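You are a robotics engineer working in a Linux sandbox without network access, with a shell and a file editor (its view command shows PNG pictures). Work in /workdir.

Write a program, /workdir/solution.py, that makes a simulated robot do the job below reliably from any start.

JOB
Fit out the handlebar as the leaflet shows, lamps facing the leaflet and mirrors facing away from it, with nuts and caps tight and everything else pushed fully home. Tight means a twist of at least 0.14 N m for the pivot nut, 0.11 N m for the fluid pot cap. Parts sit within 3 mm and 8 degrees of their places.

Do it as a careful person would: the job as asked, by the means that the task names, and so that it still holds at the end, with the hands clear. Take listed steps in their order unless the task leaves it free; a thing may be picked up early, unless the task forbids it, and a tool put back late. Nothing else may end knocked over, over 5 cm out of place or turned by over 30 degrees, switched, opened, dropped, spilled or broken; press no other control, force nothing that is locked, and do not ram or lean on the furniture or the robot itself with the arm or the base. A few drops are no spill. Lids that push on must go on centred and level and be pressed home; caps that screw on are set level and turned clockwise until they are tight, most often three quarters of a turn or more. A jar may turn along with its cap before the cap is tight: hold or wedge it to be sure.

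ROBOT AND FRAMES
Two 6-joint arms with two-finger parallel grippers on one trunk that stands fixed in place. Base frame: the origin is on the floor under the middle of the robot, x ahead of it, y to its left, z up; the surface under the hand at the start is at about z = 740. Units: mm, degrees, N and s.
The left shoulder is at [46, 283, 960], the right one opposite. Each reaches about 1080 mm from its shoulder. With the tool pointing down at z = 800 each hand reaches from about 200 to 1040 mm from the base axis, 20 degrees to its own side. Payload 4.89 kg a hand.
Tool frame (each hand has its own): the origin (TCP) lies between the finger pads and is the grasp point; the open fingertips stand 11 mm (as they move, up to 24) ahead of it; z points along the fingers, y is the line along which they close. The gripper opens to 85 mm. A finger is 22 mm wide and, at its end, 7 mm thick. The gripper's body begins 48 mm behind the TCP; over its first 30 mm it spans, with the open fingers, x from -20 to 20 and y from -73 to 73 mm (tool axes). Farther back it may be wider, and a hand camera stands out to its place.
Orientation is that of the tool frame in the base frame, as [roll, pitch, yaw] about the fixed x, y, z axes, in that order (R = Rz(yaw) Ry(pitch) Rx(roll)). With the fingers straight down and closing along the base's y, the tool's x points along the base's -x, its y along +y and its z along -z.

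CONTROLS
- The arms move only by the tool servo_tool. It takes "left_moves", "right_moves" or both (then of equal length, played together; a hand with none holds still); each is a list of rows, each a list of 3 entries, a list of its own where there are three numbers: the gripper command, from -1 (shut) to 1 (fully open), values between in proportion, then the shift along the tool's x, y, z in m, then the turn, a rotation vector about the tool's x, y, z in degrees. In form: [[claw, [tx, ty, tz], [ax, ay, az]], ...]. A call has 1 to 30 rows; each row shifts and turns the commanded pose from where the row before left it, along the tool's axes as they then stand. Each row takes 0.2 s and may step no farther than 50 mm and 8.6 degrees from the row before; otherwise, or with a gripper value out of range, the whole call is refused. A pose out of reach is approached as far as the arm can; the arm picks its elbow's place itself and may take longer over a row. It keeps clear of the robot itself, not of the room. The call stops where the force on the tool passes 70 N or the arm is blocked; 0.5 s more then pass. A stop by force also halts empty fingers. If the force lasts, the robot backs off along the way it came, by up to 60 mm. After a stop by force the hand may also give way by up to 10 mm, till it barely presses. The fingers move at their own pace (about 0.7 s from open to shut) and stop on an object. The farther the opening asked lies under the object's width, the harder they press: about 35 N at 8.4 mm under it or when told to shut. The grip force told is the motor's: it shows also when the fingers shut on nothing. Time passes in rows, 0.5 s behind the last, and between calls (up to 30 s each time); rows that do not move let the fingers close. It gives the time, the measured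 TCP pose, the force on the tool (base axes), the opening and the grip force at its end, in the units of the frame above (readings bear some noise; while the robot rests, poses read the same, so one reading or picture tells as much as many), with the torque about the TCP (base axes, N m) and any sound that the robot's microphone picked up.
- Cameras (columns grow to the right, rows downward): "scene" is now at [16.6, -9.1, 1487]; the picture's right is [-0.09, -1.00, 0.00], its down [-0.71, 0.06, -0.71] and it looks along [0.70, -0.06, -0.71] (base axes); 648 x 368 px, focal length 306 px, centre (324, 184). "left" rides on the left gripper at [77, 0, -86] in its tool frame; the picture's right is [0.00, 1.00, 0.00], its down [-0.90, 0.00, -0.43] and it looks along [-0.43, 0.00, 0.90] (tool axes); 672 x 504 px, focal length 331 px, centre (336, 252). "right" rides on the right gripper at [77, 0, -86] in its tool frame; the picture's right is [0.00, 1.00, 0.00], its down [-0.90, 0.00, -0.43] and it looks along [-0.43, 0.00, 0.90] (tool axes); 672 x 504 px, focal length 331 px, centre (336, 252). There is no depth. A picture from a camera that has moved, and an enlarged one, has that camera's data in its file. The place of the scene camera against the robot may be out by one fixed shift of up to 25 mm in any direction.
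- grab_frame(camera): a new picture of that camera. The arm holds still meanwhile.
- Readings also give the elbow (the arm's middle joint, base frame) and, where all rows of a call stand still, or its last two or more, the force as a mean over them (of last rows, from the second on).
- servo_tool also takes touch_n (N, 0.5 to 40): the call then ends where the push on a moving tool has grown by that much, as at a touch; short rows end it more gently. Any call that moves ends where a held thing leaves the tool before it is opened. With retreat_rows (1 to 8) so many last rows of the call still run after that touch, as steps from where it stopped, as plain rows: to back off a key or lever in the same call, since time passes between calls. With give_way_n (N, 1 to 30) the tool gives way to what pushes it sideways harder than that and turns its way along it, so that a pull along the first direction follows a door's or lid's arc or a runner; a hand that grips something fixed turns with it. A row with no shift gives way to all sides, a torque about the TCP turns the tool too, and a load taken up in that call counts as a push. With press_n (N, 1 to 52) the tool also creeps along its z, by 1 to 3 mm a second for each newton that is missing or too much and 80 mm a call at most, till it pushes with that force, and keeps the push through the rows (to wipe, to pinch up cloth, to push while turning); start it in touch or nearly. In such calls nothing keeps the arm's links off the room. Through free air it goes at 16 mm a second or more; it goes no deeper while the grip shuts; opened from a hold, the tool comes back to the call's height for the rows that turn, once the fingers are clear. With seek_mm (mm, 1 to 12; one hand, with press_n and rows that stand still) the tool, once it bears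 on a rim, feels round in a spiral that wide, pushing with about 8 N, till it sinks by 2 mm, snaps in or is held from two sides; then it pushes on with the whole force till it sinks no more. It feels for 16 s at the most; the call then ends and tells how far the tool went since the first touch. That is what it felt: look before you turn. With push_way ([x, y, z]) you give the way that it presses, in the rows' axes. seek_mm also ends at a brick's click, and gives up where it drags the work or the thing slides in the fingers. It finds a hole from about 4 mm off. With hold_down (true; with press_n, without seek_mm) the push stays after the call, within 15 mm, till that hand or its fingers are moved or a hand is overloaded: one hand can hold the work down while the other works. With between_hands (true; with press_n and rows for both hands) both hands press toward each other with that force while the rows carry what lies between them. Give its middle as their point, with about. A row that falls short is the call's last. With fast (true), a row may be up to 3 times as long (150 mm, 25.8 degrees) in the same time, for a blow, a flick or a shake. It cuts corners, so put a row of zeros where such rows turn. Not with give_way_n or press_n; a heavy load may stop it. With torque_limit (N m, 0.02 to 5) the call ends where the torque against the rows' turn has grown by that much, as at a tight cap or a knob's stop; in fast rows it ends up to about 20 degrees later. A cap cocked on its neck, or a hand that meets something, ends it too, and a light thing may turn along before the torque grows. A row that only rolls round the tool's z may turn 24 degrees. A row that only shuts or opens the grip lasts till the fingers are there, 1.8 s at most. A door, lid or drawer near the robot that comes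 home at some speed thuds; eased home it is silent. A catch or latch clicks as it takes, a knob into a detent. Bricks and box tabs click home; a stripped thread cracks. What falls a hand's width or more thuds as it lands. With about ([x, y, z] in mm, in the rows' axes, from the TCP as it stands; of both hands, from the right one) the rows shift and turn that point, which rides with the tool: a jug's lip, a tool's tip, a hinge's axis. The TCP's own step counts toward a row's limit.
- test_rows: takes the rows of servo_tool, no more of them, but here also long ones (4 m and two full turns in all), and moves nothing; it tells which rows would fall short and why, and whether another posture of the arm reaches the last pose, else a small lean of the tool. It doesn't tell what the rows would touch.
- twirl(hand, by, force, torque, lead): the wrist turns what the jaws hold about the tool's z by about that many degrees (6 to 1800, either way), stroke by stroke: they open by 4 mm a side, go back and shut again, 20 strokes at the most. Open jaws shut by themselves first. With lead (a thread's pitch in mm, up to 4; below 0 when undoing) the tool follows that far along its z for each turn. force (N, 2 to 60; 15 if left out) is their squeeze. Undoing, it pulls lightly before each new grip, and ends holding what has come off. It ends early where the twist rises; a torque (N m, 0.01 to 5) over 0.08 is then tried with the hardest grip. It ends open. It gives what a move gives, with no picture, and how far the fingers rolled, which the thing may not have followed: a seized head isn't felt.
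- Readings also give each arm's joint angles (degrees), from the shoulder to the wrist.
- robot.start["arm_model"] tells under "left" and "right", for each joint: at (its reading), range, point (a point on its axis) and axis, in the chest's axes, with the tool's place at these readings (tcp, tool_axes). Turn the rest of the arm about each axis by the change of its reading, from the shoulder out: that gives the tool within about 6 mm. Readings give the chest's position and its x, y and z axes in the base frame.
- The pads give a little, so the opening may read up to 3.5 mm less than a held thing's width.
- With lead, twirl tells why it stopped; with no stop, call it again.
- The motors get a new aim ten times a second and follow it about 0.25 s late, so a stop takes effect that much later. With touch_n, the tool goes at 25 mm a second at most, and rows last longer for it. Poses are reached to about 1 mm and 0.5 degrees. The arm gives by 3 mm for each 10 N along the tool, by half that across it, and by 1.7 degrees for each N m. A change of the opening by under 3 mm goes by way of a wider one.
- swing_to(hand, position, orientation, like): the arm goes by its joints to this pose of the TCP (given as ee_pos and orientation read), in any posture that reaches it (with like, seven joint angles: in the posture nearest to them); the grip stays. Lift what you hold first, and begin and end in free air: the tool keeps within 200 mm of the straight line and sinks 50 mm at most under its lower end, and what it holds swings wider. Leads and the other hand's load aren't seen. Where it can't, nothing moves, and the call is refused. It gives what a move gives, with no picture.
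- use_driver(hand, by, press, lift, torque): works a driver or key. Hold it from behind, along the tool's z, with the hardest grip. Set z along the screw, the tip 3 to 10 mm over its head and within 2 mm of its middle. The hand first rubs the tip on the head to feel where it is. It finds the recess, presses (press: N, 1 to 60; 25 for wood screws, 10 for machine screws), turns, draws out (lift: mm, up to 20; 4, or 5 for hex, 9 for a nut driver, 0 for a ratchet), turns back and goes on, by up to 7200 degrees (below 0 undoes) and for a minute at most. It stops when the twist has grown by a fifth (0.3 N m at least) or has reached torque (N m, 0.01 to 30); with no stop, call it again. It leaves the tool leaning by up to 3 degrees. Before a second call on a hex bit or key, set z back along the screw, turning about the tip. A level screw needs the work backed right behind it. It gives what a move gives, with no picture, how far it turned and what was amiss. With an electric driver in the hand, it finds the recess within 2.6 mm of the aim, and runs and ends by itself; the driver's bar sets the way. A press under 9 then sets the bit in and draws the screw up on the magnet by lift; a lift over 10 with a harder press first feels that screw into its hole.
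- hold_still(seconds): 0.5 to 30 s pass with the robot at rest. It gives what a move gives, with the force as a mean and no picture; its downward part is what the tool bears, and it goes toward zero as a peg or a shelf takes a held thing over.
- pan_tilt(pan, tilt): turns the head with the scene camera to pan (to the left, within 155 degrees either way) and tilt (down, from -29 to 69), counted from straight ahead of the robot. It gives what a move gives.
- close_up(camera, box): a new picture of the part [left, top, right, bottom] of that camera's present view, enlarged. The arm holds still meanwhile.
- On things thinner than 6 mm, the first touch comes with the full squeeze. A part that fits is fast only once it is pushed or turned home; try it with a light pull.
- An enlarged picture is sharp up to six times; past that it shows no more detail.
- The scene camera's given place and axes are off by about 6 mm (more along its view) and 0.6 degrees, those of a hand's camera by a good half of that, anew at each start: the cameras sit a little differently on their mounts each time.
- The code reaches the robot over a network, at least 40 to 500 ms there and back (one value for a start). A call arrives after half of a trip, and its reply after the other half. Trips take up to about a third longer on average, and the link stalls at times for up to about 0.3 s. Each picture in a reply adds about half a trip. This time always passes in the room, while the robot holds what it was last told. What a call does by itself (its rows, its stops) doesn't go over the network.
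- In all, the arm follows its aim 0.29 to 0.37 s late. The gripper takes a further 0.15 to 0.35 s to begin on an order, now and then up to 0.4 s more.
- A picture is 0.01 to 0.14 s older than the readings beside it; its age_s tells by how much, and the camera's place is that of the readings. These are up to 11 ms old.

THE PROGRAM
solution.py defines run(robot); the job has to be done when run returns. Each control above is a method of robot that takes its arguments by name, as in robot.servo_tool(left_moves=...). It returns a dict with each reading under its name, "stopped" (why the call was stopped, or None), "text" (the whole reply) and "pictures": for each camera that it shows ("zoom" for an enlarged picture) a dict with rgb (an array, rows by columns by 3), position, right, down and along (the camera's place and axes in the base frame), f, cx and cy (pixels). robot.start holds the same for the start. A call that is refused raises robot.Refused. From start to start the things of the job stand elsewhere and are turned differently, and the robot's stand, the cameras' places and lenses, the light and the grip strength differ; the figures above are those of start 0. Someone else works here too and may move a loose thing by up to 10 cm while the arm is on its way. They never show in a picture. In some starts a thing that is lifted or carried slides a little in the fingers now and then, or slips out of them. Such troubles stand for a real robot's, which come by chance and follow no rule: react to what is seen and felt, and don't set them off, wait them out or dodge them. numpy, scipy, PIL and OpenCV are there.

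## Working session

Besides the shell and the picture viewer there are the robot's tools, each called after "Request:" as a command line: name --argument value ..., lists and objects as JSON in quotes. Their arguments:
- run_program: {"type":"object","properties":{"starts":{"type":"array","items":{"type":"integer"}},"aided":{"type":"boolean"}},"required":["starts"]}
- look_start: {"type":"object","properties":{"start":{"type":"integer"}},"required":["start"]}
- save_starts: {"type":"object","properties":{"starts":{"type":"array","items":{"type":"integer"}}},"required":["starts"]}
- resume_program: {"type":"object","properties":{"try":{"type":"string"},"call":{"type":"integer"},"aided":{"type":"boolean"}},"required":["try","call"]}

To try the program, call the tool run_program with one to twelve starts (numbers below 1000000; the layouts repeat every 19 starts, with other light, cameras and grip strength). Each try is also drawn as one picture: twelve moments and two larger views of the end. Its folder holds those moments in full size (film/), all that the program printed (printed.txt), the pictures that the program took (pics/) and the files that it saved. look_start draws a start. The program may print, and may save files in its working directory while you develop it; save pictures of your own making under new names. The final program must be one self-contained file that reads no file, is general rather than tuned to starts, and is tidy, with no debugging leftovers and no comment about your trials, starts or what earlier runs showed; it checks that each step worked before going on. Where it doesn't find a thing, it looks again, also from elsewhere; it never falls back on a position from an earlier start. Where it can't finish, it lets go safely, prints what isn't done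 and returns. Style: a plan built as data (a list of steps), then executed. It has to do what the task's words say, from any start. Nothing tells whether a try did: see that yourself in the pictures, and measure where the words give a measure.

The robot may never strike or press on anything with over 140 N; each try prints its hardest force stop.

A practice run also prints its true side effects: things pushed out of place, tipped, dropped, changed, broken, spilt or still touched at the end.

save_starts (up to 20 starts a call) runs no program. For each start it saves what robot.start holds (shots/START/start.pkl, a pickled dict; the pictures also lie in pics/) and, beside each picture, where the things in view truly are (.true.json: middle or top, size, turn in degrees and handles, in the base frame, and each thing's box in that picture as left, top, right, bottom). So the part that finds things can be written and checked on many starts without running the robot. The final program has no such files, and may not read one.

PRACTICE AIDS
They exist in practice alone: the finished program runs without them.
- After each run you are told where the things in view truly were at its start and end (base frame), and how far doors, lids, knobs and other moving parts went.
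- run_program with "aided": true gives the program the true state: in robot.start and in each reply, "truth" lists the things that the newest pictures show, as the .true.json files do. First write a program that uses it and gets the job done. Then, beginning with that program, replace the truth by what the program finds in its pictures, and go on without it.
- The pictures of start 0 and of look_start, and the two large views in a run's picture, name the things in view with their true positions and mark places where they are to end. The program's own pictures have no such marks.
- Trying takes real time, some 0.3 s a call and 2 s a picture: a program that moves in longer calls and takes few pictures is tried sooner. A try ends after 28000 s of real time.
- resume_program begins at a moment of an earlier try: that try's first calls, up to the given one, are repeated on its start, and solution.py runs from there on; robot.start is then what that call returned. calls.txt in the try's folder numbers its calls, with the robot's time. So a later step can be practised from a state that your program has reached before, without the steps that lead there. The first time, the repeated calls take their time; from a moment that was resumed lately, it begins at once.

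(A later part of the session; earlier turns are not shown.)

Request:
run_program --starts '[1,3,4,6,7]' --aided true

```text
start 1: the program ran to its end; ended at 1704 s after 494 calls; force stops 0; side effects: none; picture: runs/032_start1/film.png
truly, at the start (base frame, mm): ribbed grip middle [579.0, 258.0, 764.0], turned 180.0 degrees; brake lever middle [660.0, 148.0, 755.0], turned 90.0 degrees; ribbed grip middle [579.0, -338.0, 764.0], turned 0.0 degrees; brake lever middle [645.0, -231.0, 755.0], turned -95.0 degrees; bar-end weight middle [580.0, 376.0, 764.0], turned -180.0 degrees; yellow-button switch pod middle [578.0, 120.0, 764.0], turned -168.0 degrees; bar-end weight middle [580.0, -456.0, 764.0], turned 0.0 degrees; red-button switch pod middle [553.0, -218.0, 766.0], turned -8.0 degrees; handlebar mirror middle [846.0, 340.0, 836.0], turned -90.0 degrees; pivot nut middle [629.0, -38.0, 750.0], turned -102.0 degrees; fluid pot cap middle [639.0, 27.0, 747.0], turned -125.0 degrees; indicator lamp middle [659.0, 388.0, 770.0], turned -90.0 degrees; handlebar mirror middle [846.0, -420.0, 836.0], turned -90.0 degrees; pivot nut middle [534.0, -83.0, 750.0], turned -95.0 degrees; fluid pot cap middle [539.0, -20.0, 747.0], turned -106.0 degrees; indicator lamp middle [659.0, -468.0, 770.0], turned -90.0 degrees
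truly, at the end (base frame, mm): ribbed grip middle [579.0, 258.0, 764.0], turned 180.0 degrees; brake lever middle [660.0, 148.0, 755.0], turned 90.0 degrees; ribbed grip middle [579.0, -338.0, 764.0], turned 0.0 degrees; brake lever middle [645.0, -231.0, 755.0], turned -95.0 degrees; bar-end weight middle [580.0, 376.0, 764.0], turned -180.0 degrees; yellow-button switch pod middle [578.0, 120.0, 764.0], turned -168.0 degrees; bar-end weight middle [580.0, -456.0, 764.0], turned 0.0 degrees; red-button switch pod middle [553.0, -218.0, 766.0], turned -8.0 degrees; handlebar mirror middle [846.0, 340.0, 836.0], turned -90.0 degrees; pivot nut middle [629.0, -38.0, 750.0], turned -102.0 degrees; fluid pot cap middle [763.0, 337.0, 747.0], turned 143.0 degrees; indicator lamp middle [659.0, 388.0, 770.0], turned -90.0 degrees; handlebar mirror middle [897.0, -406.0, 761.0], turned -79.0 degrees; pivot nut middle [534.0, -83.0, 750.0], turned -95.0 degrees; fluid pot cap middle [539.0, -20.0, 747.0], turned -106.0 degrees; indicator lamp middle [659.0, -468.0, 770.0], turned -90.0 degrees
                                                                                                                                                                                                                                                                                                                                                                                                                                                                                                                                                                                                                                                                                                                                                                                                                                                                                                                                                                                                                                                                                                                                                                                                                                                                                                                                            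                                                                                                                                                                                                                                                                                                                                                                                                                                                                                                                                                                                                                                                                                                                                                                                                                                                                                                                                                                                                                                                                                                                                                                                                                 
['display FAILED', 'left cap FAILED']

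start 3: the program ran to its end; ended at 877 s after 287 calls; force stops 0; side effects: hb grip r on the floor; picture: runs/032_start3/film.png
truly, at the start (base frame, mm): ribbed grip middle [579.0, 258.0, 764.0], turned 180.0 degrees; brake lever middle [660.0, 148.0, 755.0], turned 90.0 degrees; ribbed grip middle [579.0, -338.0, 764.0], turned 0.0 degrees; brake lever middle [651.0, -228.0, 755.0], turned -94.0 degrees; bar-end weight middle [580.0, 376.0, 764.0], turned -180.0 degrees; yellow-button switch pod middle [566.0, 124.0, 764.0], turned 176.0 degrees; bar-end weight middle [580.0, -456.0, 764.0], turned 0.0 degrees; red-button switch pod middle [553.0, -200.0, 766.0], turned -6.0 degrees; handlebar mirror middle [846.0, 340.0, 836.0], turned -90.0 degrees; pivot nut middle [572.0, 61.0, 750.0], turned -105.0 degrees; fluid pot cap middle [575.0, 13.0, 747.0], turned -96.0 degrees; indicator lamp middle [659.0, 388.0, 770.0], turned -90.0 degrees; handlebar mirror middle [846.0, -420.0, 836.0], turned -90.0 degrees; pivot nut middle [650.0, -45.0, 750.0], turned -79.0 degrees; fluid pot cap middle [585.0, -94.0, 747.0], turned -100.0 degrees; indicator lamp middle [659.0, -468.0, 770.0], turned -90.0 degrees
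truly, at the end (base frame, mm): ribbed grip middle [579.0, 258.0, 764.0], turned 180.0 degrees; brake lever middle [660.0, 148.0, 755.0], turned 90.0 degrees; ribbed grip middle [1.0, -283.0, 18.0], turned 73.0 degrees; brake lever middle [651.0, -228.0, 755.0], turned -94.0 degrees; bar-end weight middle [580.0, 376.0, 764.0], turned -180.0 degrees; yellow-button switch pod middle [566.0, 124.0, 764.0], turned 176.0 degrees; bar-end weight middle [580.0, -456.0, 764.0], turned 0.0 degrees; red-button switch pod middle [738.0, -206.0, 844.0], turned 0.0 degrees; handlebar mirror middle [846.0, 340.0, 836.0], turned -90.0 degrees; pivot nut middle [572.0, 61.0, 750.0], turned -105.0 degrees; fluid pot cap middle [575.0, 13.0, 747.0], turned -96.0 degrees; indicator lamp middle [659.0, 388.0, 770.0], turned -90.0 degrees; handlebar mirror middle [846.0, -420.0, 836.0], turned -90.0 degrees; pivot nut middle [650.0, -45.0, 750.0], turned -79.0 degrees; fluid pot cap middle [585.0, -94.0, 747.0], turned -100.0 degrees; indicator lamp middle [659.0, -468.0, 770.0], turned -90.0 degrees
                                                                                                                                                                                                                                                                                                                                                                                                                                                                                                                                                                                                                                                                                                                                                                                                                                                                                                                                                                                                                                                                                                                                                                                                                                                                                                                                                  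                                                                                                                                                                                                                                                                                                                                                                                                                                                                                                                                                                                                                                                                                                                                                                                                                                                                                                                                                                                                                                                                                                                                                                                                    
['right switch pod ok', 'right grip FAILED']

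start 4: the program ran to its end; ended at 2493 s after 675 calls; force stops 0; side effects: none; picture: runs/032_start4/film.png
truly, at the start (base frame, mm): ribbed grip middle [579.0, 258.0, 764.0], turned 180.0 degrees; brake lever middle [660.0, 148.0, 755.0], turned 90.0 degrees; ribbed grip middle [579.0, -338.0, 764.0], turned 0.0 degrees; brake lever middle [652.0, -228.0, 755.0], turned -92.0 degrees; bar-end weight middle [580.0, 376.0, 764.0], turned -180.0 degrees; yellow-button switch pod middle [580.0, 147.0, 764.0], turned -167.0 degrees; bar-end weight middle [580.0, -456.0, 764.0], turned 0.0 degrees; red-button switch pod middle [545.0, -201.0, 766.0], turned -4.0 degrees; handlebar mirror middle [846.0, 340.0, 836.0], turned -90.0 degrees; pivot nut middle [653.0, -64.0, 750.0], turned -107.0 degrees; fluid pot cap middle [560.0, 12.0, 747.0], turned -65.0 degrees; indicator lamp middle [659.0, 388.0, 770.0], turned -90.0 degrees; handlebar mirror middle [846.0, -420.0, 836.0], turned -90.0 degrees; pivot nut middle [595.0, -155.0, 750.0], turned -100.0 degrees; fluid pot cap middle [549.0, -136.0, 747.0], turned -81.0 degrees; indicator lamp middle [659.0, -468.0, 770.0], turned -90.0 degrees
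truly, at the end (base frame, mm): ribbed grip middle [579.0, 258.0, 764.0], turned 180.0 degrees; brake lever middle [660.0, 148.0, 755.0], turned 90.0 degrees; ribbed grip middle [579.0, -338.0, 764.0], turned 0.0 degrees; brake lever middle [764.0, -398.0, 746.0], turned 56.0 degrees; bar-end weight middle [580.0, 376.0, 764.0], turned -180.0 degrees; yellow-button switch pod middle [580.0, 147.0, 764.0], turned -167.0 degrees; bar-end weight middle [580.0, -456.0, 764.0], turned 0.0 degrees; red-button switch pod middle [545.0, -201.0, 766.0], turned -4.0 degrees; handlebar mirror middle [846.0, 340.0, 836.0], turned -90.0 degrees; pivot nut middle [653.0, -64.0, 750.0], turned -107.0 degrees; fluid pot cap middle [560.0, 12.0, 747.0], turned -65.0 degrees; indicator lamp middle [659.0, 388.0, 770.0], turned -90.0 degrees; handlebar mirror middle [846.0, -420.0, 836.0], turned -90.0 degrees; pivot nut middle [595.0, -155.0, 750.0], turned -100.0 degrees; fluid pot cap middle [549.0, -136.0, 747.0], turned -81.0 degrees; indicator lamp middle [659.0, -468.0, 770.0], turned -90.0 degrees
                                                                                                                                                                                                                                                                                                                                                                                                                                                                                                                                                                                                                                                                                                                                                                                                                                                                                                                                                                                                                                                                                                                                                                                                                                                                                                                                            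                                                                                                                                                                                                                                                                                                                                                                                                                                                                                                                                                                                                                                                                                                                                                                                                                                                                                                                                                                                                                                                                                                                                                                                                                  
['right lever FAILED', 'key FAILED']

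start 6: the program ran to its end; ended at 1591 s after 448 calls; force stops 0; side effects: none; picture: runs/032_start6/film.png
truly, at the start (base frame, mm): ribbed grip middle [579.0, 258.0, 764.0], turned 180.0 degrees; brake lever middle [660.0, 148.0, 755.0], turned 90.0 degrees; ribbed grip middle [579.0, -338.0, 764.0], turned 0.0 degrees; brake lever middle [651.0, -228.0, 755.0], turned -94.0 degrees; bar-end weight middle [580.0, 376.0, 764.0], turned -180.0 degrees; yellow-button switch pod middle [584.0, 117.0, 764.0], turned -153.0 degrees; bar-end weight middle [580.0, -456.0, 764.0], turned 0.0 degrees; red-button switch pod middle [560.0, -222.0, 766.0], turned 5.0 degrees; handlebar mirror middle [846.0, 340.0, 836.0], turned -90.0 degrees; pivot nut middle [647.0, -3.0, 750.0], turned -98.0 degrees; fluid pot cap middle [575.0, 42.0, 747.0], turned -113.0 degrees; indicator lamp middle [659.0, 388.0, 770.0], turned -90.0 degrees; handlebar mirror middle [846.0, -420.0, 836.0], turned -90.0 degrees; pivot nut middle [550.0, -165.0, 750.0], turned -120.0 degrees; fluid pot cap middle [558.0, -118.0, 747.0], turned -91.0 degrees; indicator lamp middle [659.0, -468.0, 770.0], turned -90.0 degrees
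truly, at the end (base frame, mm): ribbed grip middle [579.0, 258.0, 764.0], turned 180.0 degrees; brake lever middle [802.0, 160.0, 836.0], turned 90.0 degrees; ribbed grip middle [579.0, -338.0, 764.0], turned 0.0 degrees; brake lever middle [651.0, -228.0, 755.0], turned -94.0 degrees; bar-end weight middle [736.0, 353.0, 756.0], turned -180.0 degrees; yellow-button switch pod middle [584.0, 117.0, 764.0], turned -153.0 degrees; bar-end weight middle [580.0, -456.0, 764.0], turned 0.0 degrees; red-button switch pod middle [560.0, -222.0, 766.0], turned 5.0 degrees; handlebar mirror middle [846.0, 340.0, 836.0], turned -90.0 degrees; pivot nut middle [647.0, -3.0, 750.0], turned -98.0 degrees; fluid pot cap middle [575.0, 42.0, 747.0], turned -113.0 degrees; indicator lamp middle [659.0, 388.0, 770.0], turned -90.0 degrees; handlebar mirror middle [846.0, -420.0, 836.0], turned -90.0 degrees; pivot nut middle [550.0, -165.0, 750.0], turned -120.0 degrees; fluid pot cap middle [558.0, -118.0, 747.0], turned -91.0 degrees; indicator lamp middle [659.0, -468.0, 770.0], turned -90.0 degrees
                                                                                                                                                                                                                                                                                                                                                                                                                                                                                                                                                                                                                                                                                                                                                                                                                                                                                                                                                                                                                                                                                                                                                                                                                                                                                                                                             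                                                                                                                                                                                                                                                                                                                                                                                                                                                                                                                                                                                                                                                                                                                                                                                                                                                                                                                                                                                                                                                                                                                                                                                                              
['left weight FAILED', 'left lever ok']

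start 7: the program ran to its end; ended at 1488 s after 446 calls; force stops 0; side effects: none; picture: runs/032_start7/film.png
truly, at the start (base frame, mm): ribbed grip middle [579.0, 258.0, 764.0], turned 180.0 degrees; brake lever middle [660.0, 148.0, 755.0], turned 90.0 degrees; ribbed grip middle [579.0, -338.0, 764.0], turned 0.0 degrees; brake lever middle [651.0, -228.0, 755.0], turned -94.0 degrees; bar-end weight middle [580.0, 376.0, 764.0], turned -180.0 degrees; yellow-button switch pod middle [564.0, 115.0, 764.0], turned 163.0 degrees; bar-end weight middle [580.0, -456.0, 764.0], turned 0.0 degrees; red-button switch pod middle [552.0, -212.0, 766.0], turned 9.0 degrees; handlebar mirror middle [846.0, 340.0, 836.0], turned -90.0 degrees; pivot nut middle [638.0, 21.0, 750.0], turned -117.0 degrees; fluid pot cap middle [640.0, -79.0, 747.0], turned -78.0 degrees; indicator lamp middle [659.0, 388.0, 770.0], turned -90.0 degrees; handlebar mirror middle [846.0, -420.0, 836.0], turned -90.0 degrees; pivot nut middle [554.0, -151.0, 750.0], turned -120.0 degrees; fluid pot cap middle [641.0, -30.0, 747.0], turned -90.0 degrees; indicator lamp middle [659.0, -468.0, 770.0], turned -90.0 degrees
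truly, at the end (base frame, mm): ribbed grip middle [579.0, 258.0, 764.0], turned 180.0 degrees; brake lever middle [660.0, 148.0, 755.0], turned 90.0 degrees; ribbed grip middle [579.0, -338.0, 764.0], turned 0.0 degrees; brake lever middle [651.0, -228.0, 755.0], turned -94.0 degrees; bar-end weight middle [580.0, 376.0, 764.0], turned -180.0 degrees; yellow-button switch pod middle [564.0, 115.0, 764.0], turned 163.0 degrees; bar-end weight middle [580.0, -456.0, 764.0], turned 0.0 degrees; red-button switch pod middle [552.0, -212.0, 766.0], turned 9.0 degrees; handlebar mirror middle [876.0, 325.0, 750.0], turned -70.0 degrees; pivot nut middle [638.0, 21.0, 750.0], turned -117.0 degrees; fluid pot cap middle [640.0, -79.0, 747.0], turned -78.0 degrees; indicator lamp middle [799.0, 32.0, 850.0], turned -90.0 degrees; handlebar mirror middle [846.0, -420.0, 836.0], turned -90.0 degrees; pivot nut middle [554.0, -151.0, 750.0], turned -120.0 degrees; fluid pot cap middle [641.0, -30.0, 747.0], turned -90.0 degrees; indicator lamp middle [659.0, -468.0, 770.0], turned -90.0 degrees
                                                                                                                                                                                                                                                                                                                                                                                                                                                                                                                                                                                                                                                                                                                                                                                                                                                                                                                                                                                                                                                                                                                                                                                                                                                                                                                                               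                                                                                                                                                                                                                                                                                                                                                                                                                                                                                                                                                                                                                                                                                                                                                                                                                                                                                                                                                                                                                                                                                                                                                                                                           
['left indicator ok', 'headlamp FAILED']
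```

```bash
cd /workdir; for s in 1 7; do echo == $s; grep -vE "^ *$|looks|rolled|-> 0.00" runs/032_start$s/printed.txt | cut -c1-170 | sed 's/the commanded pose is now the measured one//' | head -75; done
```

```text
== 1
  42 survey [740.0, -40.2, 840.4] [0.0, 0.0, 0.1] mount [-0.5, 2.8, 1.0] [0.1, -0.1, 0.2] lost [] real 115
 103 survey [739.9, -40.0, 840.4] [0.0, 0.0, 0.1] mount [0.3, 1.2, -4.6] [0.0, 0.2, 0.0] lost [] real 246
GROUP ['display', 'left cap']
 103 STOW display
 139    sighted right [-82.6, -337.4, -94.0] [0.0, 0.0, -0.1] grasp cost 0.0 lean 0 w 50 tilt 0 twist -89
 150    picked gap 49.8
 150    SET DOWN [3.6, -385.3, -96.4] [-0.4, 31.0, 1.3]
 155    missed by [-1.2, 0.2, 2.9] [-7.0, -1.0, 9.0]
 155    SLID [-0.0, -0.0, 0.2] [-0.0, 0.3, 0.0]
 157    missed by [0.8, 0.1, 2.9] [-11.0, -0.0, 14.0]
 169    heard thud
 169    laid [0.6, -384.7, -98.5] [0.3, 25.5, 0.4] down [0.43, -0.01, -0.9]
 169    SEARCH display
 217    inspected #25 [12.0, -385.0, -80.0] -> 0.94 [1.8, -384.9, -97.5] [-0.5, 29.0, 0.3] down [0.48, 0.01, -0.87] cpu 26
STOW FAILED display it is not between the fingers
 265 DISPLAY real 491
 265    SEARCH display
 313    inspected #33 [12.0, -384.0, -80.0] -> 0.93 [1.7, -384.2, -97.6] [-0.4, 29.1, 0.4] down [0.49, 0.01, -0.87] cpu 24
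 313    ROUGH
 345    sighted right [1.5, -384.6, -97.6] [-0.4, 29.1, 0.4] grasp cost -29.532868052666192 lean 0 w 49.30861174071659 tilt 0 twist -90
display: it is not between the fingers
 357    SEARCH display
 405    inspected #41 [12.0, -385.0, -80.0] -> 0.91 [2.1, -384.2, -98.0] [-0.3, 29.3, 0.1] down [0.49, 0.01, -0.87] cpu 22
 405    ROUGH
 436    sighted right [1.7, -384.1, -98.0] [-0.3, 29.3, 0.2] grasp cost -29.70428234242987 lean 0 w 49.184291168733104 tilt 0 twist -90
display: it is not between the fingers
 448    SEARCH display
 496    inspected #49 [13.0, -384.0, -80.0] -> 0.95 [2.4, -384.1, -97.7] [-0.1, 29.6, 0.3] down [0.49, 0.0, -0.87] cpu 23
 496    ROUGH
 528    sighted right [2.0, -383.9, -97.7] [-0.1, 29.6, 0.3] grasp cost -29.43277479394289 lean 0 w 49.10186227276023 tilt 34 twist -89
display: it is not between the fingers
 541    SEARCH display
 589    inspected #57 [13.0, -385.0, -80.0] -> 0.95 [2.8, -384.5, -98.1] [-0.1, 28.9, 0.5] down [0.48, 0.0, -0.88] cpu 17
 589    ROUGH
 615    sighted right [2.3, -384.5, -98.1] [-0.1, 28.9, 0.3] grasp cost -0.49621473984920783 lean 0 w 49.45246893691151 tilt 0 twist -89
 625    picked gap 24.7
 625    SET DOWN None
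 663    laid [22.9, -393.2, -85.1] [22.2, 22.4, -88.1] down [0.48, 0.0, -0.88]
 663    SEARCH display
 709    inspected #67 [23.0, -366.0, -79.0] -> 0.90 [22.6, -376.8, -97.5] [-24.5, -24.1, -87.4] down [-0.52, 0.01, -0.86] cpu 27
 709    ROUGH
 742    sighted right [22.9, -377.3, -97.5] [-24.5, -24.1, -87.3] grasp cost -17.9770880318265 lean 0 w 55.70238149557589 tilt 0 twist 14
 752    picked gap 54.9
 752    SET DOWN None
 770    laid [14.4, -383.9, -97.4] [-0.3, -30.8, -0.1] down [-0.51, 0.01, -0.86]
 770    SEARCH display
 817    inspected #77 [3.0, -386.0, -79.0] -> 0.88 [13.4, -388.1, -98.2] [-3.3, -30.1, -11.0] down [-0.5, 0.01, -0.86] cpu 25
 817    ROUGH
 851    sighted right [13.6, -387.5, -98.2] [-3.3, -30.1, -10.9] grasp cost -27.136470496099886 lean 0 w 50.19278460955262 tilt 0 twist -75
display: it is not between the fingers
FAILED display a part would not go on
 863 STOW left cap
 874    #79 stow true [639.0, 27.0, 747.0] -125.0 0 minus est [-0.2, -0.1, -0.2]
 881    stow pinch 31 -30 gap 30.8
 895    STOWED [9.0, 208.0, -92.0]
 895 LEFT CAP real 1578
 895    SEARCH left cap
 961    inspected #99 [19.0, 207.0, -85.0] -> 1.00 [8.1, 208.4, -100.1] [0.0, 0.0, 1.4] down [-0.0, -0.0, -1.0] cpu 12
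 961    ROUGH
 980    #100 sight true [748.0, 168.0, 747.0] -125.0 0 minus est [0.2, -0.2, -0.1]
 980    sighted left [8.4, 208.3, -100.1] [0.0, 0.0, 1.7] grasp cost -30.492267228005126 lean 0 w 31.025136193486443 tilt 48 twist 0
 991    picked gap 30.7
 991    SET DOWN None
1011    #102 measure_hold true [763.0, 337.0, 772.0] 144.0 0 minus est [-0.1, 0.6, 0.2]
1019    laid [23.9, 377.7, -99.7] [-0.1, -0.1, -89.9] down [-0.0, 0.0, -1.0]
1019    SEARCH left cap
1038    inspected #109 [24.0, 378.0, -93.0] -> 1.00 [24.2, 377.7, -100.5] [0.0, 0.0, 2.3] down [-0.0, -0.0, -1.0] cpu 13
1038    ROUGH
1059    #110 sight true [763.0, 338.0, 747.0] 144.0 0 minus est [-0.6, 0.4, 0.3]
1059    sighted left [23.7, 377.5, -100.5] [0.0, 0.0, 2.1] grasp cost -30.492267228004852 lean 0 w 31.070832763470147 tilt 0 twist 90
1068    picked gap 30.7
1068    SET DOWN None
1076    #112 measure_hold true [763.0, 337.0, 773.0] 142.0 0 minus est [0.3, 0.4, 0.6]
1084    laid [23.4, 377.0, -100.5] [0.1, -0.0, 0.1] down [-0.0, -0.0, -1.0]
1084    SEARCH left cap
== 7
  39 survey [739.9, -40.0, 840.4] [0.0, 0.0, -0.0] mount [1.4, 1.2, -1.8] [0.3, -0.6, -0.6] lost [] real 117
  98 survey [740.0, -39.9, 840.8] [0.0, 0.0, 0.2] mount [-4.8, -1.5, -0.3] [0.2, 0.1, -0.1] lost ['right mirror'] real 247
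GROUP ['left indicator', 'headlamp']
  98 STOW left indicator
 136    #16 sight true [659.0, 388.0, 770.0] -90.0 0 minus est [0.3, -0.1, -0.5]
 136    sighted left [-82.6, 427.8, -94.0] [0.0, 0.0, 0.3] grasp cost 0.0 lean 0 w 24 tilt 0 twist 89
 145    picked gap 24.0
 145    SET DOWN [31.6, 384.4, -95.9] [-0.6, -31.0, -2.0]
 149    #18 measure_hold true [760.0, 346.0, 790.0] -92.0 30 minus est [-0.1, -0.2, -0.3]
 155    laid [31.8, 384.7, -97.3] [-0.7, -31.2, -2.0] down [-0.52, 0.0, -0.86]
 155    SEARCH left indicator
 177    inspected #25 [-2.0, 380.0, -89.0] -> 0.92 [30.7, 375.5, -89.6] [-6.6, -89.8, -6.6] down [-1.0, -0.0, -0.0] cpu 20
 203    #26 stow true [747.0, 339.0, 752.0] -98.0 90 minus est [-0.1, -0.0, -0.1]
 211    stow pinch 50 -29 gap 49.2
 230    STOWED [9.0, 166.0, -87.0]
 230 LEFT INDICATOR real 415
 230    SEARCH left indicator
 288    missed by [-2.6, -0.4, 1.7] [1.0, 1.0, 0.0]
 292    missed by [1.7, 0.9, -2.5] [-1.0, 0.0, -1.0]
 332    inspected #47 [10.0, 166.0, -89.0] -> 0.88 [3.8, 198.5, -89.2] [76.0, -64.7, 76.0] down [-1.0, -0.0, -0.0] cpu 18
 332    ROUGH
 362    #48 sight true [748.0, 135.0, 752.0] 9.0 90 minus est [0.3, 0.3, -0.4]
 362    sighted left [3.4, 198.3, -89.2] [75.7, -64.9, 75.7] grasp cost -28.738523689657132 lean 0 w 49.39897606330493 tilt 48 twist 165
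 372    picked gap 48.2
 372    SET DOWN None
 397    #50 measure_hold true [554.0, 53.0, 786.0] 33.0 94 minus est [-0.1, 0.2, -0.1]
 403    laid [-164.0, 82.9, -81.8] [61.0, -85.3, -90.6] down [0.1, -1.0, 0.0]
 403    SEARCH left indicator
 428    inspected #57 [-193.0, 99.0, -85.0] -> 0.88 [-162.9, 85.7, -83.5] [57.0, -87.0, -85.3] down [-0.0, -1.0, 0.02] cpu 19
 453    #58 sight true [554.0, 54.0, 756.0] 79.0 90 minus est [-0.5, -0.2, -0.5]
 453    sighted left [-163.1, 85.7, -83.5] [56.8, -87.3, -85.6] grasp cost 107.0 lean 0 w 24 tilt 45 twist 23
 462    picked gap 24.0
 469    #60 measure_hold true [798.0, 32.0, 877.0] -90.0 1 minus est [-0.6, -0.5, -0.3]
 471    feel [0.2, -0.0, 10.4] F [0, 0, 0] gap 24.0 S
 474    heard snap
 474    seek [0.4, 0.1, -0.6] F [0, -1, 1] gap 24.0 S
 475    press [0.5, -0.3, -0.7] F [-4, 0, 19] gap 24.0 
 478    unload [0.4, -0.3, -0.8] F [1, 0, 1] gap 24.0 
 481    home? match 0.55 short -0.8
 481 STOW headlamp
 489    sighted left [-81.8, 337.9, -94.0] [0.0, 0.0, 0.1] grasp cost 0.0 lean 0 w 39 tilt 0 twist 89
 499    picked gap 39.0
 499    SET DOWN [-7.1, 383.7, -96.4] [-0.9, 31.0, 3.3]
 515    laid [-9.2, 383.2, -98.0] [-1.3, 26.5, 3.7] down [0.45, 0.01, -0.89]
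 515    SEARCH headlamp
 537    inspected #71 [47.0, 385.0, -75.0] -> 0.86 [-1.2, 403.3, -83.3] [14.5, 85.9, -16.3] down [1.0, 0.01, -0.06] cpu 21
 572    stow pinch 76 -20 gap 73.8
 587    STOWED [-3.0, 175.0, -77.0]
 587 HEADLAMP real 988
 587    SEARCH headlamp
 614    inspected #79 [-1.0, 177.0, -84.0] -> 0.90 [-33.7, 139.1, -80.3] [-35.6, 84.8, 35.6] down [1.0, -0.0, -0.0] cpu 19
 614    ROUGH
 641    sighted left [-33.2, 138.8, -80.3] [-35.7, 84.8, 35.7] grasp cost -2.0476163374069785 lean 0 w 71.7317383708324 tilt 35 twist 14
 651    picked gap 74.0
 651    SET DOWN None
 672    laid [-12.4, 349.3, -80.0] [-69.2, 69.5, 69.2] down [1.0, -0.0, 0.0]
 672    SEARCH headlamp
 694    inspected #89 [-16.0, 397.0, -84.0] -> 0.87 [-14.6, 349.8, -82.3] [-64.6, 69.9, 68.8] down [1.0, -0.02, -0.04] cpu 25
 694    ROUGH
 727    sighted left [-14.5, 350.1, -82.3] [-65.1, 69.6, 69.4] grasp cost -12.112547570587896 lean 0 w 48.107167320611985 tilt 0 twist 89
 736    picked gap 51.6
 736    SET DOWN None
 751    laid [6.0, 329.5, -81.5] [-66.3, 68.7, 70.2] down [1.0, -0.02, -0.04]
 751    SEARCH headlamp
 773    inspected #99 [-0.0, 379.0, -84.0] -> 0.86 [-29.2, 345.0, -82.6] [-31.5, 83.1, 36.8] down [1.0, -0.04, -0.05] cpu 21
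 773    ROUGH
 801    sighted left [-29.0, 344.9, -82.6] [-31.9, 83.0, 37.2] grasp cost -17.680952165946408 lean 0 w 75.65055111898276 tilt 0 twist 59
 810    picked gap 51.9
 810    SET DOWN None
 824    laid [4.0, 349.3, -81.1] [-64.2, 69.7, 70.6] down [1.0, -0.04, -0.05]
 824    SEARCH headlamp
 846    inspected #109 [1.0, 388.0, -84.0] -> 0.86 [22.0, 431.9, -80.5] [83.7, 60.4, -87.9] down [1.0, 0.06, -0.01] cpu 21
 846    ROUGH
 874    sighted left [22.3, 432.1, -80.5] [84.0, 60.1, -88.3] grasp cost -15.430002635028242 lean 0 w 48.11853525232054 tilt 0 twist 90
 879    STOP stopped in row 8 (left hand): the force on the tool changed by as much as was asked; the commanded pose now lies on the row's line, as far along as the tool 
```

```bash
cd /workdir; f(){ grep -vE "^ *$|looks|rolled|-> 0.00|SEARCH|survey|measure_hold true" runs/032_start$1/printed.txt | sed 's/the commanded pose.*//; s/ cpu.*//; s/\([0-9]\.[0-9]\)[0-9]\{5,\}/\1/g' | cut -c1-150; }; echo == 3; f 3 | head -50; echo == 4; f 4 | head -70; echo == 6; f 6 | grep -A40 "LEFT LEVER"| head -30; grep -n thud runs/032_start[67]/printed.txt
```

```text
== 3
GROUP ['right switch pod', 'right grip']
 104 STOW right switch pod
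 139    #16 stow true [553.0, -200.0, 766.0] -6.0 90 minus est [0.2, 0.0, -0.5]
 147    stow pinch 51 -26 gap 51.6
 157    feel [11.2, -40.0, -76.6] F [0, 0, -1] gap 51.6 
 161    STOWED [11.0, -205.0, -75.0]
 161 RIGHT SWITCH POD real 297
 201    inspected #24 [29.0, -205.0, -71.0] -> 0.92 [12.1, -206.2, -78.1] [0.0, 0.0, -44.8] down [-0.0, -0.0, -1.0]
 201    ROUGH
 235    #25 sight true [751.0, -245.0, 766.0] -45.0 90 minus est [0.1, -0.1, -0.4]
 235    sighted right [12.3, -206.1, -78.1] [0.0, 0.0, -45.0] grasp cost -25.5 lean 0 w 52.2 tilt 48 twist 0
 246    picked gap 53.4
 246    SET DOWN None
 267    laid [-171.3, -163.1, -77.9] [-0.2, 0.2, -0.1] down [0.0, 0.0, -1.0]
 293    inspected #34 [-172.0, -163.0, -77.0] -> 0.99 [-171.1, -162.7, -77.8] [0.0, 0.0, -0.4] down [-0.0, -0.0, -1.0]
 330    #35 sight true [568.0, -203.0, 766.0] 0.0 90 minus est [0.8, -0.3, -0.6]
 330    sighted right [-171.0, -162.6, -77.8] [0.0, 0.0, -0.1] grasp cost 0.0 lean 0 w 47.5 tilt 0 twist -89
 342    picked gap 46.7
 349    feel [-0.6, -149.2, 0.6] F [1, 0, -1] gap 46.7 S
 358    seek [0.5, -69.4, -0.3] F [-1, 0, 0] gap 46.7 
 362    heard snap
 362    feel [0.5, 0.2, 0.1] F [-4, 2, -2] gap 46.7 S
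 363    press [0.5, 0.4, 0.1] F [-8, -23, 1] gap 46.7 
 365    unload [0.5, 0.4, 0.1] F [-3, 3, 0] gap 46.7 
 369    home? match 0.73 short -0.5
 369 STOW right grip
 376    #39 sight true [579.0, -338.0, 764.0] 0.0 90 minus est [-0.1, -0.0, -0.4]
 376    sighted right [-161.3, -297.7, -76.0] [0.0, 0.0, 0.1] grasp cost 0.0 lean 0 w 32 tilt 0 twist -90
 387    picked gap 31.7
 387    SET DOWN None
 410    laid [-191.4, -147.5, -81.6] [1.8, 0.1, -1.0] down [0.0, -0.03, -1.0]
 432    inspected #48 [-181.0, -164.0, -82.0] -> 0.95 [-180.8, -148.1, -81.7] [2.6, 45.0, -1.3] down [0.71, -0.03, -0.71]
 450    #49 stow true [559.0, -188.0, 758.0] -1.0 92 minus est [-0.2, 0.0, -0.7]
 458    stow pinch 39 -22 gap 32.0
 460    STOP stopped in row 6 (right hand): the held thing left the tool; 
STOW FAILED right grip stopped in row 6 (right hand): the held thing left the tool; 
 462    heard thud, thud
 465 RIGHT GRIP real 766
 593    missed by [-0.3, -3.1, -0.1] [-0.0, 1.0, 1.0]
right grip: it is not to be seen
 796    missed by [2.9, -1.6, 1.5] [-0.0, -0.0, 1.0]
 807    missed by [-3.3, 1.0, -1.2] [-0.0, -1.0, -0.0]
right grip: it is not to be seen
FAILED right grip a part would not go on
['right switch pod ok', 'right grip FAILED']
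== 4
  38    missed by [-2.4, 3.0, -0.6] [-0.0, 1.0, -0.0]
  41    missed by [1.8, -2.1, -2.1] [0.0, -0.0, 0.0]
GROUP ['right lever', 'key']
 102 STOW right lever
 138    #16 sight true [652.0, -228.0, 755.0] -92.0 0 minus est [-0.0, 0.1, 0.2]
 138    sighted right [-90.8, -115.2, -91.0] [0.0, 0.0, -0.9] grasp cost 0.0 lean 0 w 20.8 tilt 0 twist -89
 148    picked gap 20.8
 148    SET DOWN None
 178    laid [89.5, -226.3, -100.1] [-0.1, 0.0, -30.0] down [-0.0, 0.0, -1.0]
 225    inspected #25 [60.0, -285.0, -94.0] -> 0.88 [89.4, -226.3, -100.1] [0.0, 0.0, -30.5] down [-0.0, -0.0, -1.0]
 262    missed by [2.8, -1.1, 2.4] [-1.0, 0.0, 0.0]
 262    #26 stow true [796.0, -331.0, 746.0] -122.0 0 minus est [0.1, 0.2, 0.3]
 269    stow pinch 13 18 gap 11.0
 286    STOWED [8.0, -129.0, -93.0]
 286 RIGHT LEVER real 601
 332    missed by [2.6, -0.1, 1.6] [1.0, -0.0, 0.0]
 478    missed by [1.9, -0.7, 3.6] [-0.0, -0.0, -0.0]
 483    missed by [-0.3, 0.7, -2.9] [-1.0, -0.0, -0.0]
 487    inspected #47 [13.0, -121.0, -94.0] -> 0.87 [74.1, -144.7, -100.3] [-0.0, -0.0, -115.2] down [-0.0, -0.0, -1.0]
 487    ROUGH
 522    missed by [-1.9, 2.0, -1.5] [0.0, -2.0, 0.0]
 522    #48 sight true [747.0, -158.0, 746.0] 154.0 0 minus est [0.4, -0.6, 0.4]
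 522    sighted right [75.1, -145.0, -100.3] [-0.0, -0.0, -115.1] grasp cost 14.1 lean 0 w 11.7 tilt 35 twist 14
 533    missed by [1.1, -3.4, 1.5] [0.0, 0.0, -1.0]
 533    picked gap 10.9
 533    SET DOWN None
 555    missed by [1.8, 2.6, 0.6] [-0.0, -0.0, -1.0]
 563    missed by [0.4, -3.4, 1.0] [0.0, -0.0, 0.0]
 563    laid [88.8, -225.8, -100.6] [-0.2, 0.0, -30.0] down [-0.0, 0.0, -1.0]
 610    inspected #57 [53.0, -282.0, -94.0] -> 0.80 [69.1, -218.6, -99.5] [0.0, 0.0, -18.6] down [-0.0, -0.0, -1.0]
 610    ROUGH
 647    #58 sight true [790.0, -329.0, 746.0] -110.0 0 minus est [0.3, -0.1, -0.4]
 647    sighted right [70.2, -217.7, -99.5] [0.0, 0.0, -18.8] grasp cost -9.6 lean 0 w 13.9 tilt 35 twist -59
 652    STOP stopped in row 9 (right hand): the force on the tool changed by as much as was asked; 
right lever: the hand met something on the way to it
 655    ROUGH
 662    #59 sight true [824.0, -281.0, 746.0] -108.0 0 minus est [33.5, 46.9, -0.4]
 710    inspected #66 [87.0, -235.0, -91.0] -> 0.88 [101.5, -170.1, -100.6] [0.0, 0.0, -16.7] down [-0.0, -0.0, -1.0]
 710    ROUGH
 747    #67 sight true [824.0, -281.0, 746.0] -108.0 0 minus est [-0.4, 0.0, 0.8]
 747    sighted right [101.1, -170.1, -100.6] [0.0, 0.0, -16.6] grasp cost -23.9 lean 0 w 12.0 tilt 0 twist -75
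 756    missed by [-2.3, 1.4, 1.5] [0.0, -1.0, -0.0]
 756    picked gap 12.2
 756    SET DOWN None
 797    laid [-8.5, -421.6, -101.0] [-0.2, -0.4, 150.1] down [0.0, 0.01, -1.0]
 839    inspected #76 [19.0, -361.0, -82.0] -> 0.93 [-8.3, -421.7, -100.3] [0.0, 0.0, 150.3] down [-0.0, -0.0, -1.0]
 839    ROUGH
 876    #77 sight true [764.0, -397.0, 746.0] 59.0 0 minus est [-0.2, -0.4, 0.5]
 876    sighted right [-8.4, -421.5, -100.3] [0.0, 0.0, 150.3] grasp cost -22.6 lean 0 w 12.6 tilt 0 twist -59
 885    picked gap 12.0
 885    SET DOWN None
 904    laid [-10.1, -422.6, -100.3] [-0.2, -0.1, 150.2] down [0.0, 0.0, -1.0]
 946    inspected #86 [18.0, -363.0, -82.0] -> 0.91 [-13.2, -422.1, -100.2] [0.0, 0.0, 147.2] down [-0.0, -0.0, -1.0]
 946    ROUGH
 983    #87 sight true [763.0, -399.0, 746.0] 56.0 0 minus est [0.1, -0.1, 0.4]
 983    sighted right [-12.8, -421.7, -100.2] [0.0, 0.0, 147.1] grasp cost -23.5 lean 0 w 12.3 tilt 0 twist -59
 992    picked gap 12.6
 992    SET DOWN None
1012    laid [-8.6, -423.0, -100.2] [-0.2, 0.2, 150.3] down [0.0, -0.0, -1.0]
1053    inspected #96 [19.0, -363.0, -82.0] -> 0.92 [-8.1, -423.6, -100.3] [0.0, 0.0, 150.8] down [-0.0, -0.0, -1.0]
1053    ROUGH
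1090    #97 sight true [764.0, -398.0, 746.0] 60.0 0 minus est [0.1, 0.2, 0.4]
1090    sighted right [-8.4, -423.4, -100.3] [0.0, 0.0, 150.8] grasp cost -22.5 lean 0 w 12.7 tilt 0 twist -59
1100    picked gap 12.5
1100    SET DOWN None
1118    laid [-10.0, -422.0, -100.3] [0.0, -0.0, 150.0] down [-0.0, 0.0, -1.0]
1153    inspected #106 [20.0, -364.0, -94.0] -> 0.93 [-13.1, -420.9, -100.4] [0.0, 0.0, 146.6] down [-0.0, -0.0, -1.0]
1153    ROUGH
1190    #107 sight true [763.0, -398.0, 746.0] 56.0 0 minus est [-0.6, 0.1, 0.6]
1190    sighted right [-13.2, -420.8, -100.4] [0.0, 0.0, 146.6] grasp cost -23.8 lean 0 w 12.3 tilt 0 twist -59
== 6
1158 LEFT LEVER real 1815
1203    missed by [-2.4, -1.2, 2.1] [-0.0, -1.0, -0.0]
1208    missed by [3.8, 1.5, -2.0] [1.0, -1.0, 0.0]
1208    inspected #156 [12.0, 137.0, -94.0] -> 0.88 [-46.1, 104.4, -100.2] [0.0, 0.0, -57.4] down [-0.0, -0.0, -1.0]
1208    ROUGH
1243    missed by [-3.2, -1.7, -1.9] [0.0, 0.0, -0.0]
1243    #157 sight true [757.0, 100.0, 746.0] 34.0 180 minus est [-0.6, -0.2, -0.2]
1243    sighted left [-45.5, 103.8, -100.2] [0.0, 0.0, -57.2] grasp cost 36.3 lean 0 w 20.7 tilt 20 twist -15
1255    missed by [1.4, 4.4, 3.0] [0.0, -1.0, -0.0]
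1255    picked gap 20.3
1255    SET DOWN None
1295    laid [26.8, 355.0, -100.0] [0.4, -0.3, -150.2] down [0.0, -0.0, -1.0]
1342    missed by [-1.9, -0.2, 2.7] [-0.0, 0.0, -1.0]
1342    inspected #166 [56.0, 297.0, -94.0] -> 0.98 [26.4, 355.7, -99.9] [-0.0, -0.0, -151.0] down [-0.0, -0.0, -1.0]
1342    ROUGH
left lever: the arm fell short of its aim
1378    ROUGH
1381    #167 sight true [799.0, 250.0, 746.0] -60.0 180 minus est [0.3, -0.1, -0.5]
1381    sighted left [26.8, 354.7, -99.9] [-0.0, -0.0, -150.7] grasp cost -20.8 lean 0 w 10.9 tilt 35 twist 59
1391    picked gap 11.3
1391    SET DOWN None
1455    laid [-87.9, 131.2, -91.6] [0.3, 0.2, -0.2] down [0.0, -0.01, -1.0]
1503    missed by [-2.7, 2.2, 0.4] [0.0, -0.0, 0.0]
1503    inspected #176 [-84.0, 196.0, -85.0] -> 0.91 [-90.2, 131.0, -91.3] [0.0, 0.0, -2.3] down [-0.0, -0.0, -1.0]
1541    missed by [3.0, -3.0, 0.2] [0.0, 0.0, 0.0]
1541    #177 sight true [657.0, 164.0, 755.0] 89.0 180 minus est [-0.1, 0.3, -0.1]
1541    sighted left [-90.0, 130.9, -91.3] [0.0, 0.0, -2.0] grasp cost 0.0 lean 0 w 20.8 tilt 0 twist 92
1551    picked gap 20.4
1556    SLID [-0.3, -0.0, -3.4] [0.0, 2.2, -0.0]
1561    feel [-0.6, 0.0, 3.3] F [0, -1, 1] gap 20.4 S
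```

```bash
cd /workdir && ls src && wc -l src/*.py && awk 'length>120 {print FILENAME": "FNR": "length}' src/*.py && cat build.sh
```

```text
a_head.py
b_vision.py
c_models.py
d_parts.py
e_hand.py
f_grasps.py
g_bench.py
h_fitter.py
i_plan.py
   67 src/a_head.py
  359 src/b_vision.py
   99 src/c_models.py
  203 src/d_parts.py
  171 src/e_hand.py
  275 src/f_grasps.py
  238 src/g_bench.py
  291 src/h_fitter.py
   38 src/i_plan.py
 1741 total
src/e_hand.py: 49: 122
#!/bin/bash
cd /workdir
if [ "$1" = dev ]; then cat src/*.py dev.py $2 > solution.py; else cat src/*.py > solution.py; fi
python3 -c "import ast;ast.parse(open('solution.py').read())" && wc -l solution.py
```

```bash
cd /workdir && grep -n "rough" src/*.py | head -60
```

```text
src/b_vision.py:228:        """A rough score for the model's outline at each of many shifts from the pose."""
src/d_parts.py:21:    rough: bool = False  # it takes the part askew, only to get it out of a tight spot
src/e_hand.py:89:        """Go through free air from pose to pose; a leg may be a pair of a pose and its own step length."""
src/e_hand.py:131:        return self.opening == 0 and (3 if grasp.rough else grasp.width - 3.5) < self.gap < grasp.width + 3.5
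src/f_grasps.py:50:    """The shifts that take up a part with these points. A rough pinch draws it from under the bar at a slant."""
src/f_grasps.py:52:    if not grasp.rough:
src/f_grasps.py:98:def rough_pinches(part):
src/f_grasps.py:114:                yield Grasp(part.pose.inverse() @ tool, width, cost, handle=True, rough=True)
src/f_grasps.py:138:        """Whether the part can be brought home in this grasp. What is screwed on must be held along its axis."""
src/f_grasps.py:155:                    cost = 15 * fall + tilt(tool.R) + DETOUR * grasp.rough
src/f_grasps.py:157:        if grasp.rough:  # it is safest to lay it down as it lay
src/f_grasps.py:229:            for pose in (pose for pose in ([lying] if grasp.rough else poses) if can_take(pose, grasp)):
src/f_grasps.py:247:        rough = [(grasp.cost, self.hand, grasp) for grasp in rough_pinches(part)]
src/f_grasps.py:248:        return self.take(part.pose, rough, self.things, failed) or choice
src/h_fitter.py:94:        if self.likeness < STILL_THERE and not (grasp.rough or part.started(part.pose)) and self.doubt():
src/h_fitter.py:99:            self.source = part.pose + others[-1] * (1, 1, 0) if grasp.rough else part.pose
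src/h_fitter.py:100:            hand.move((hand.aim + first, 5), *(hand.aim + shift for shift in others), step=12 if grasp.rough else 25)
```

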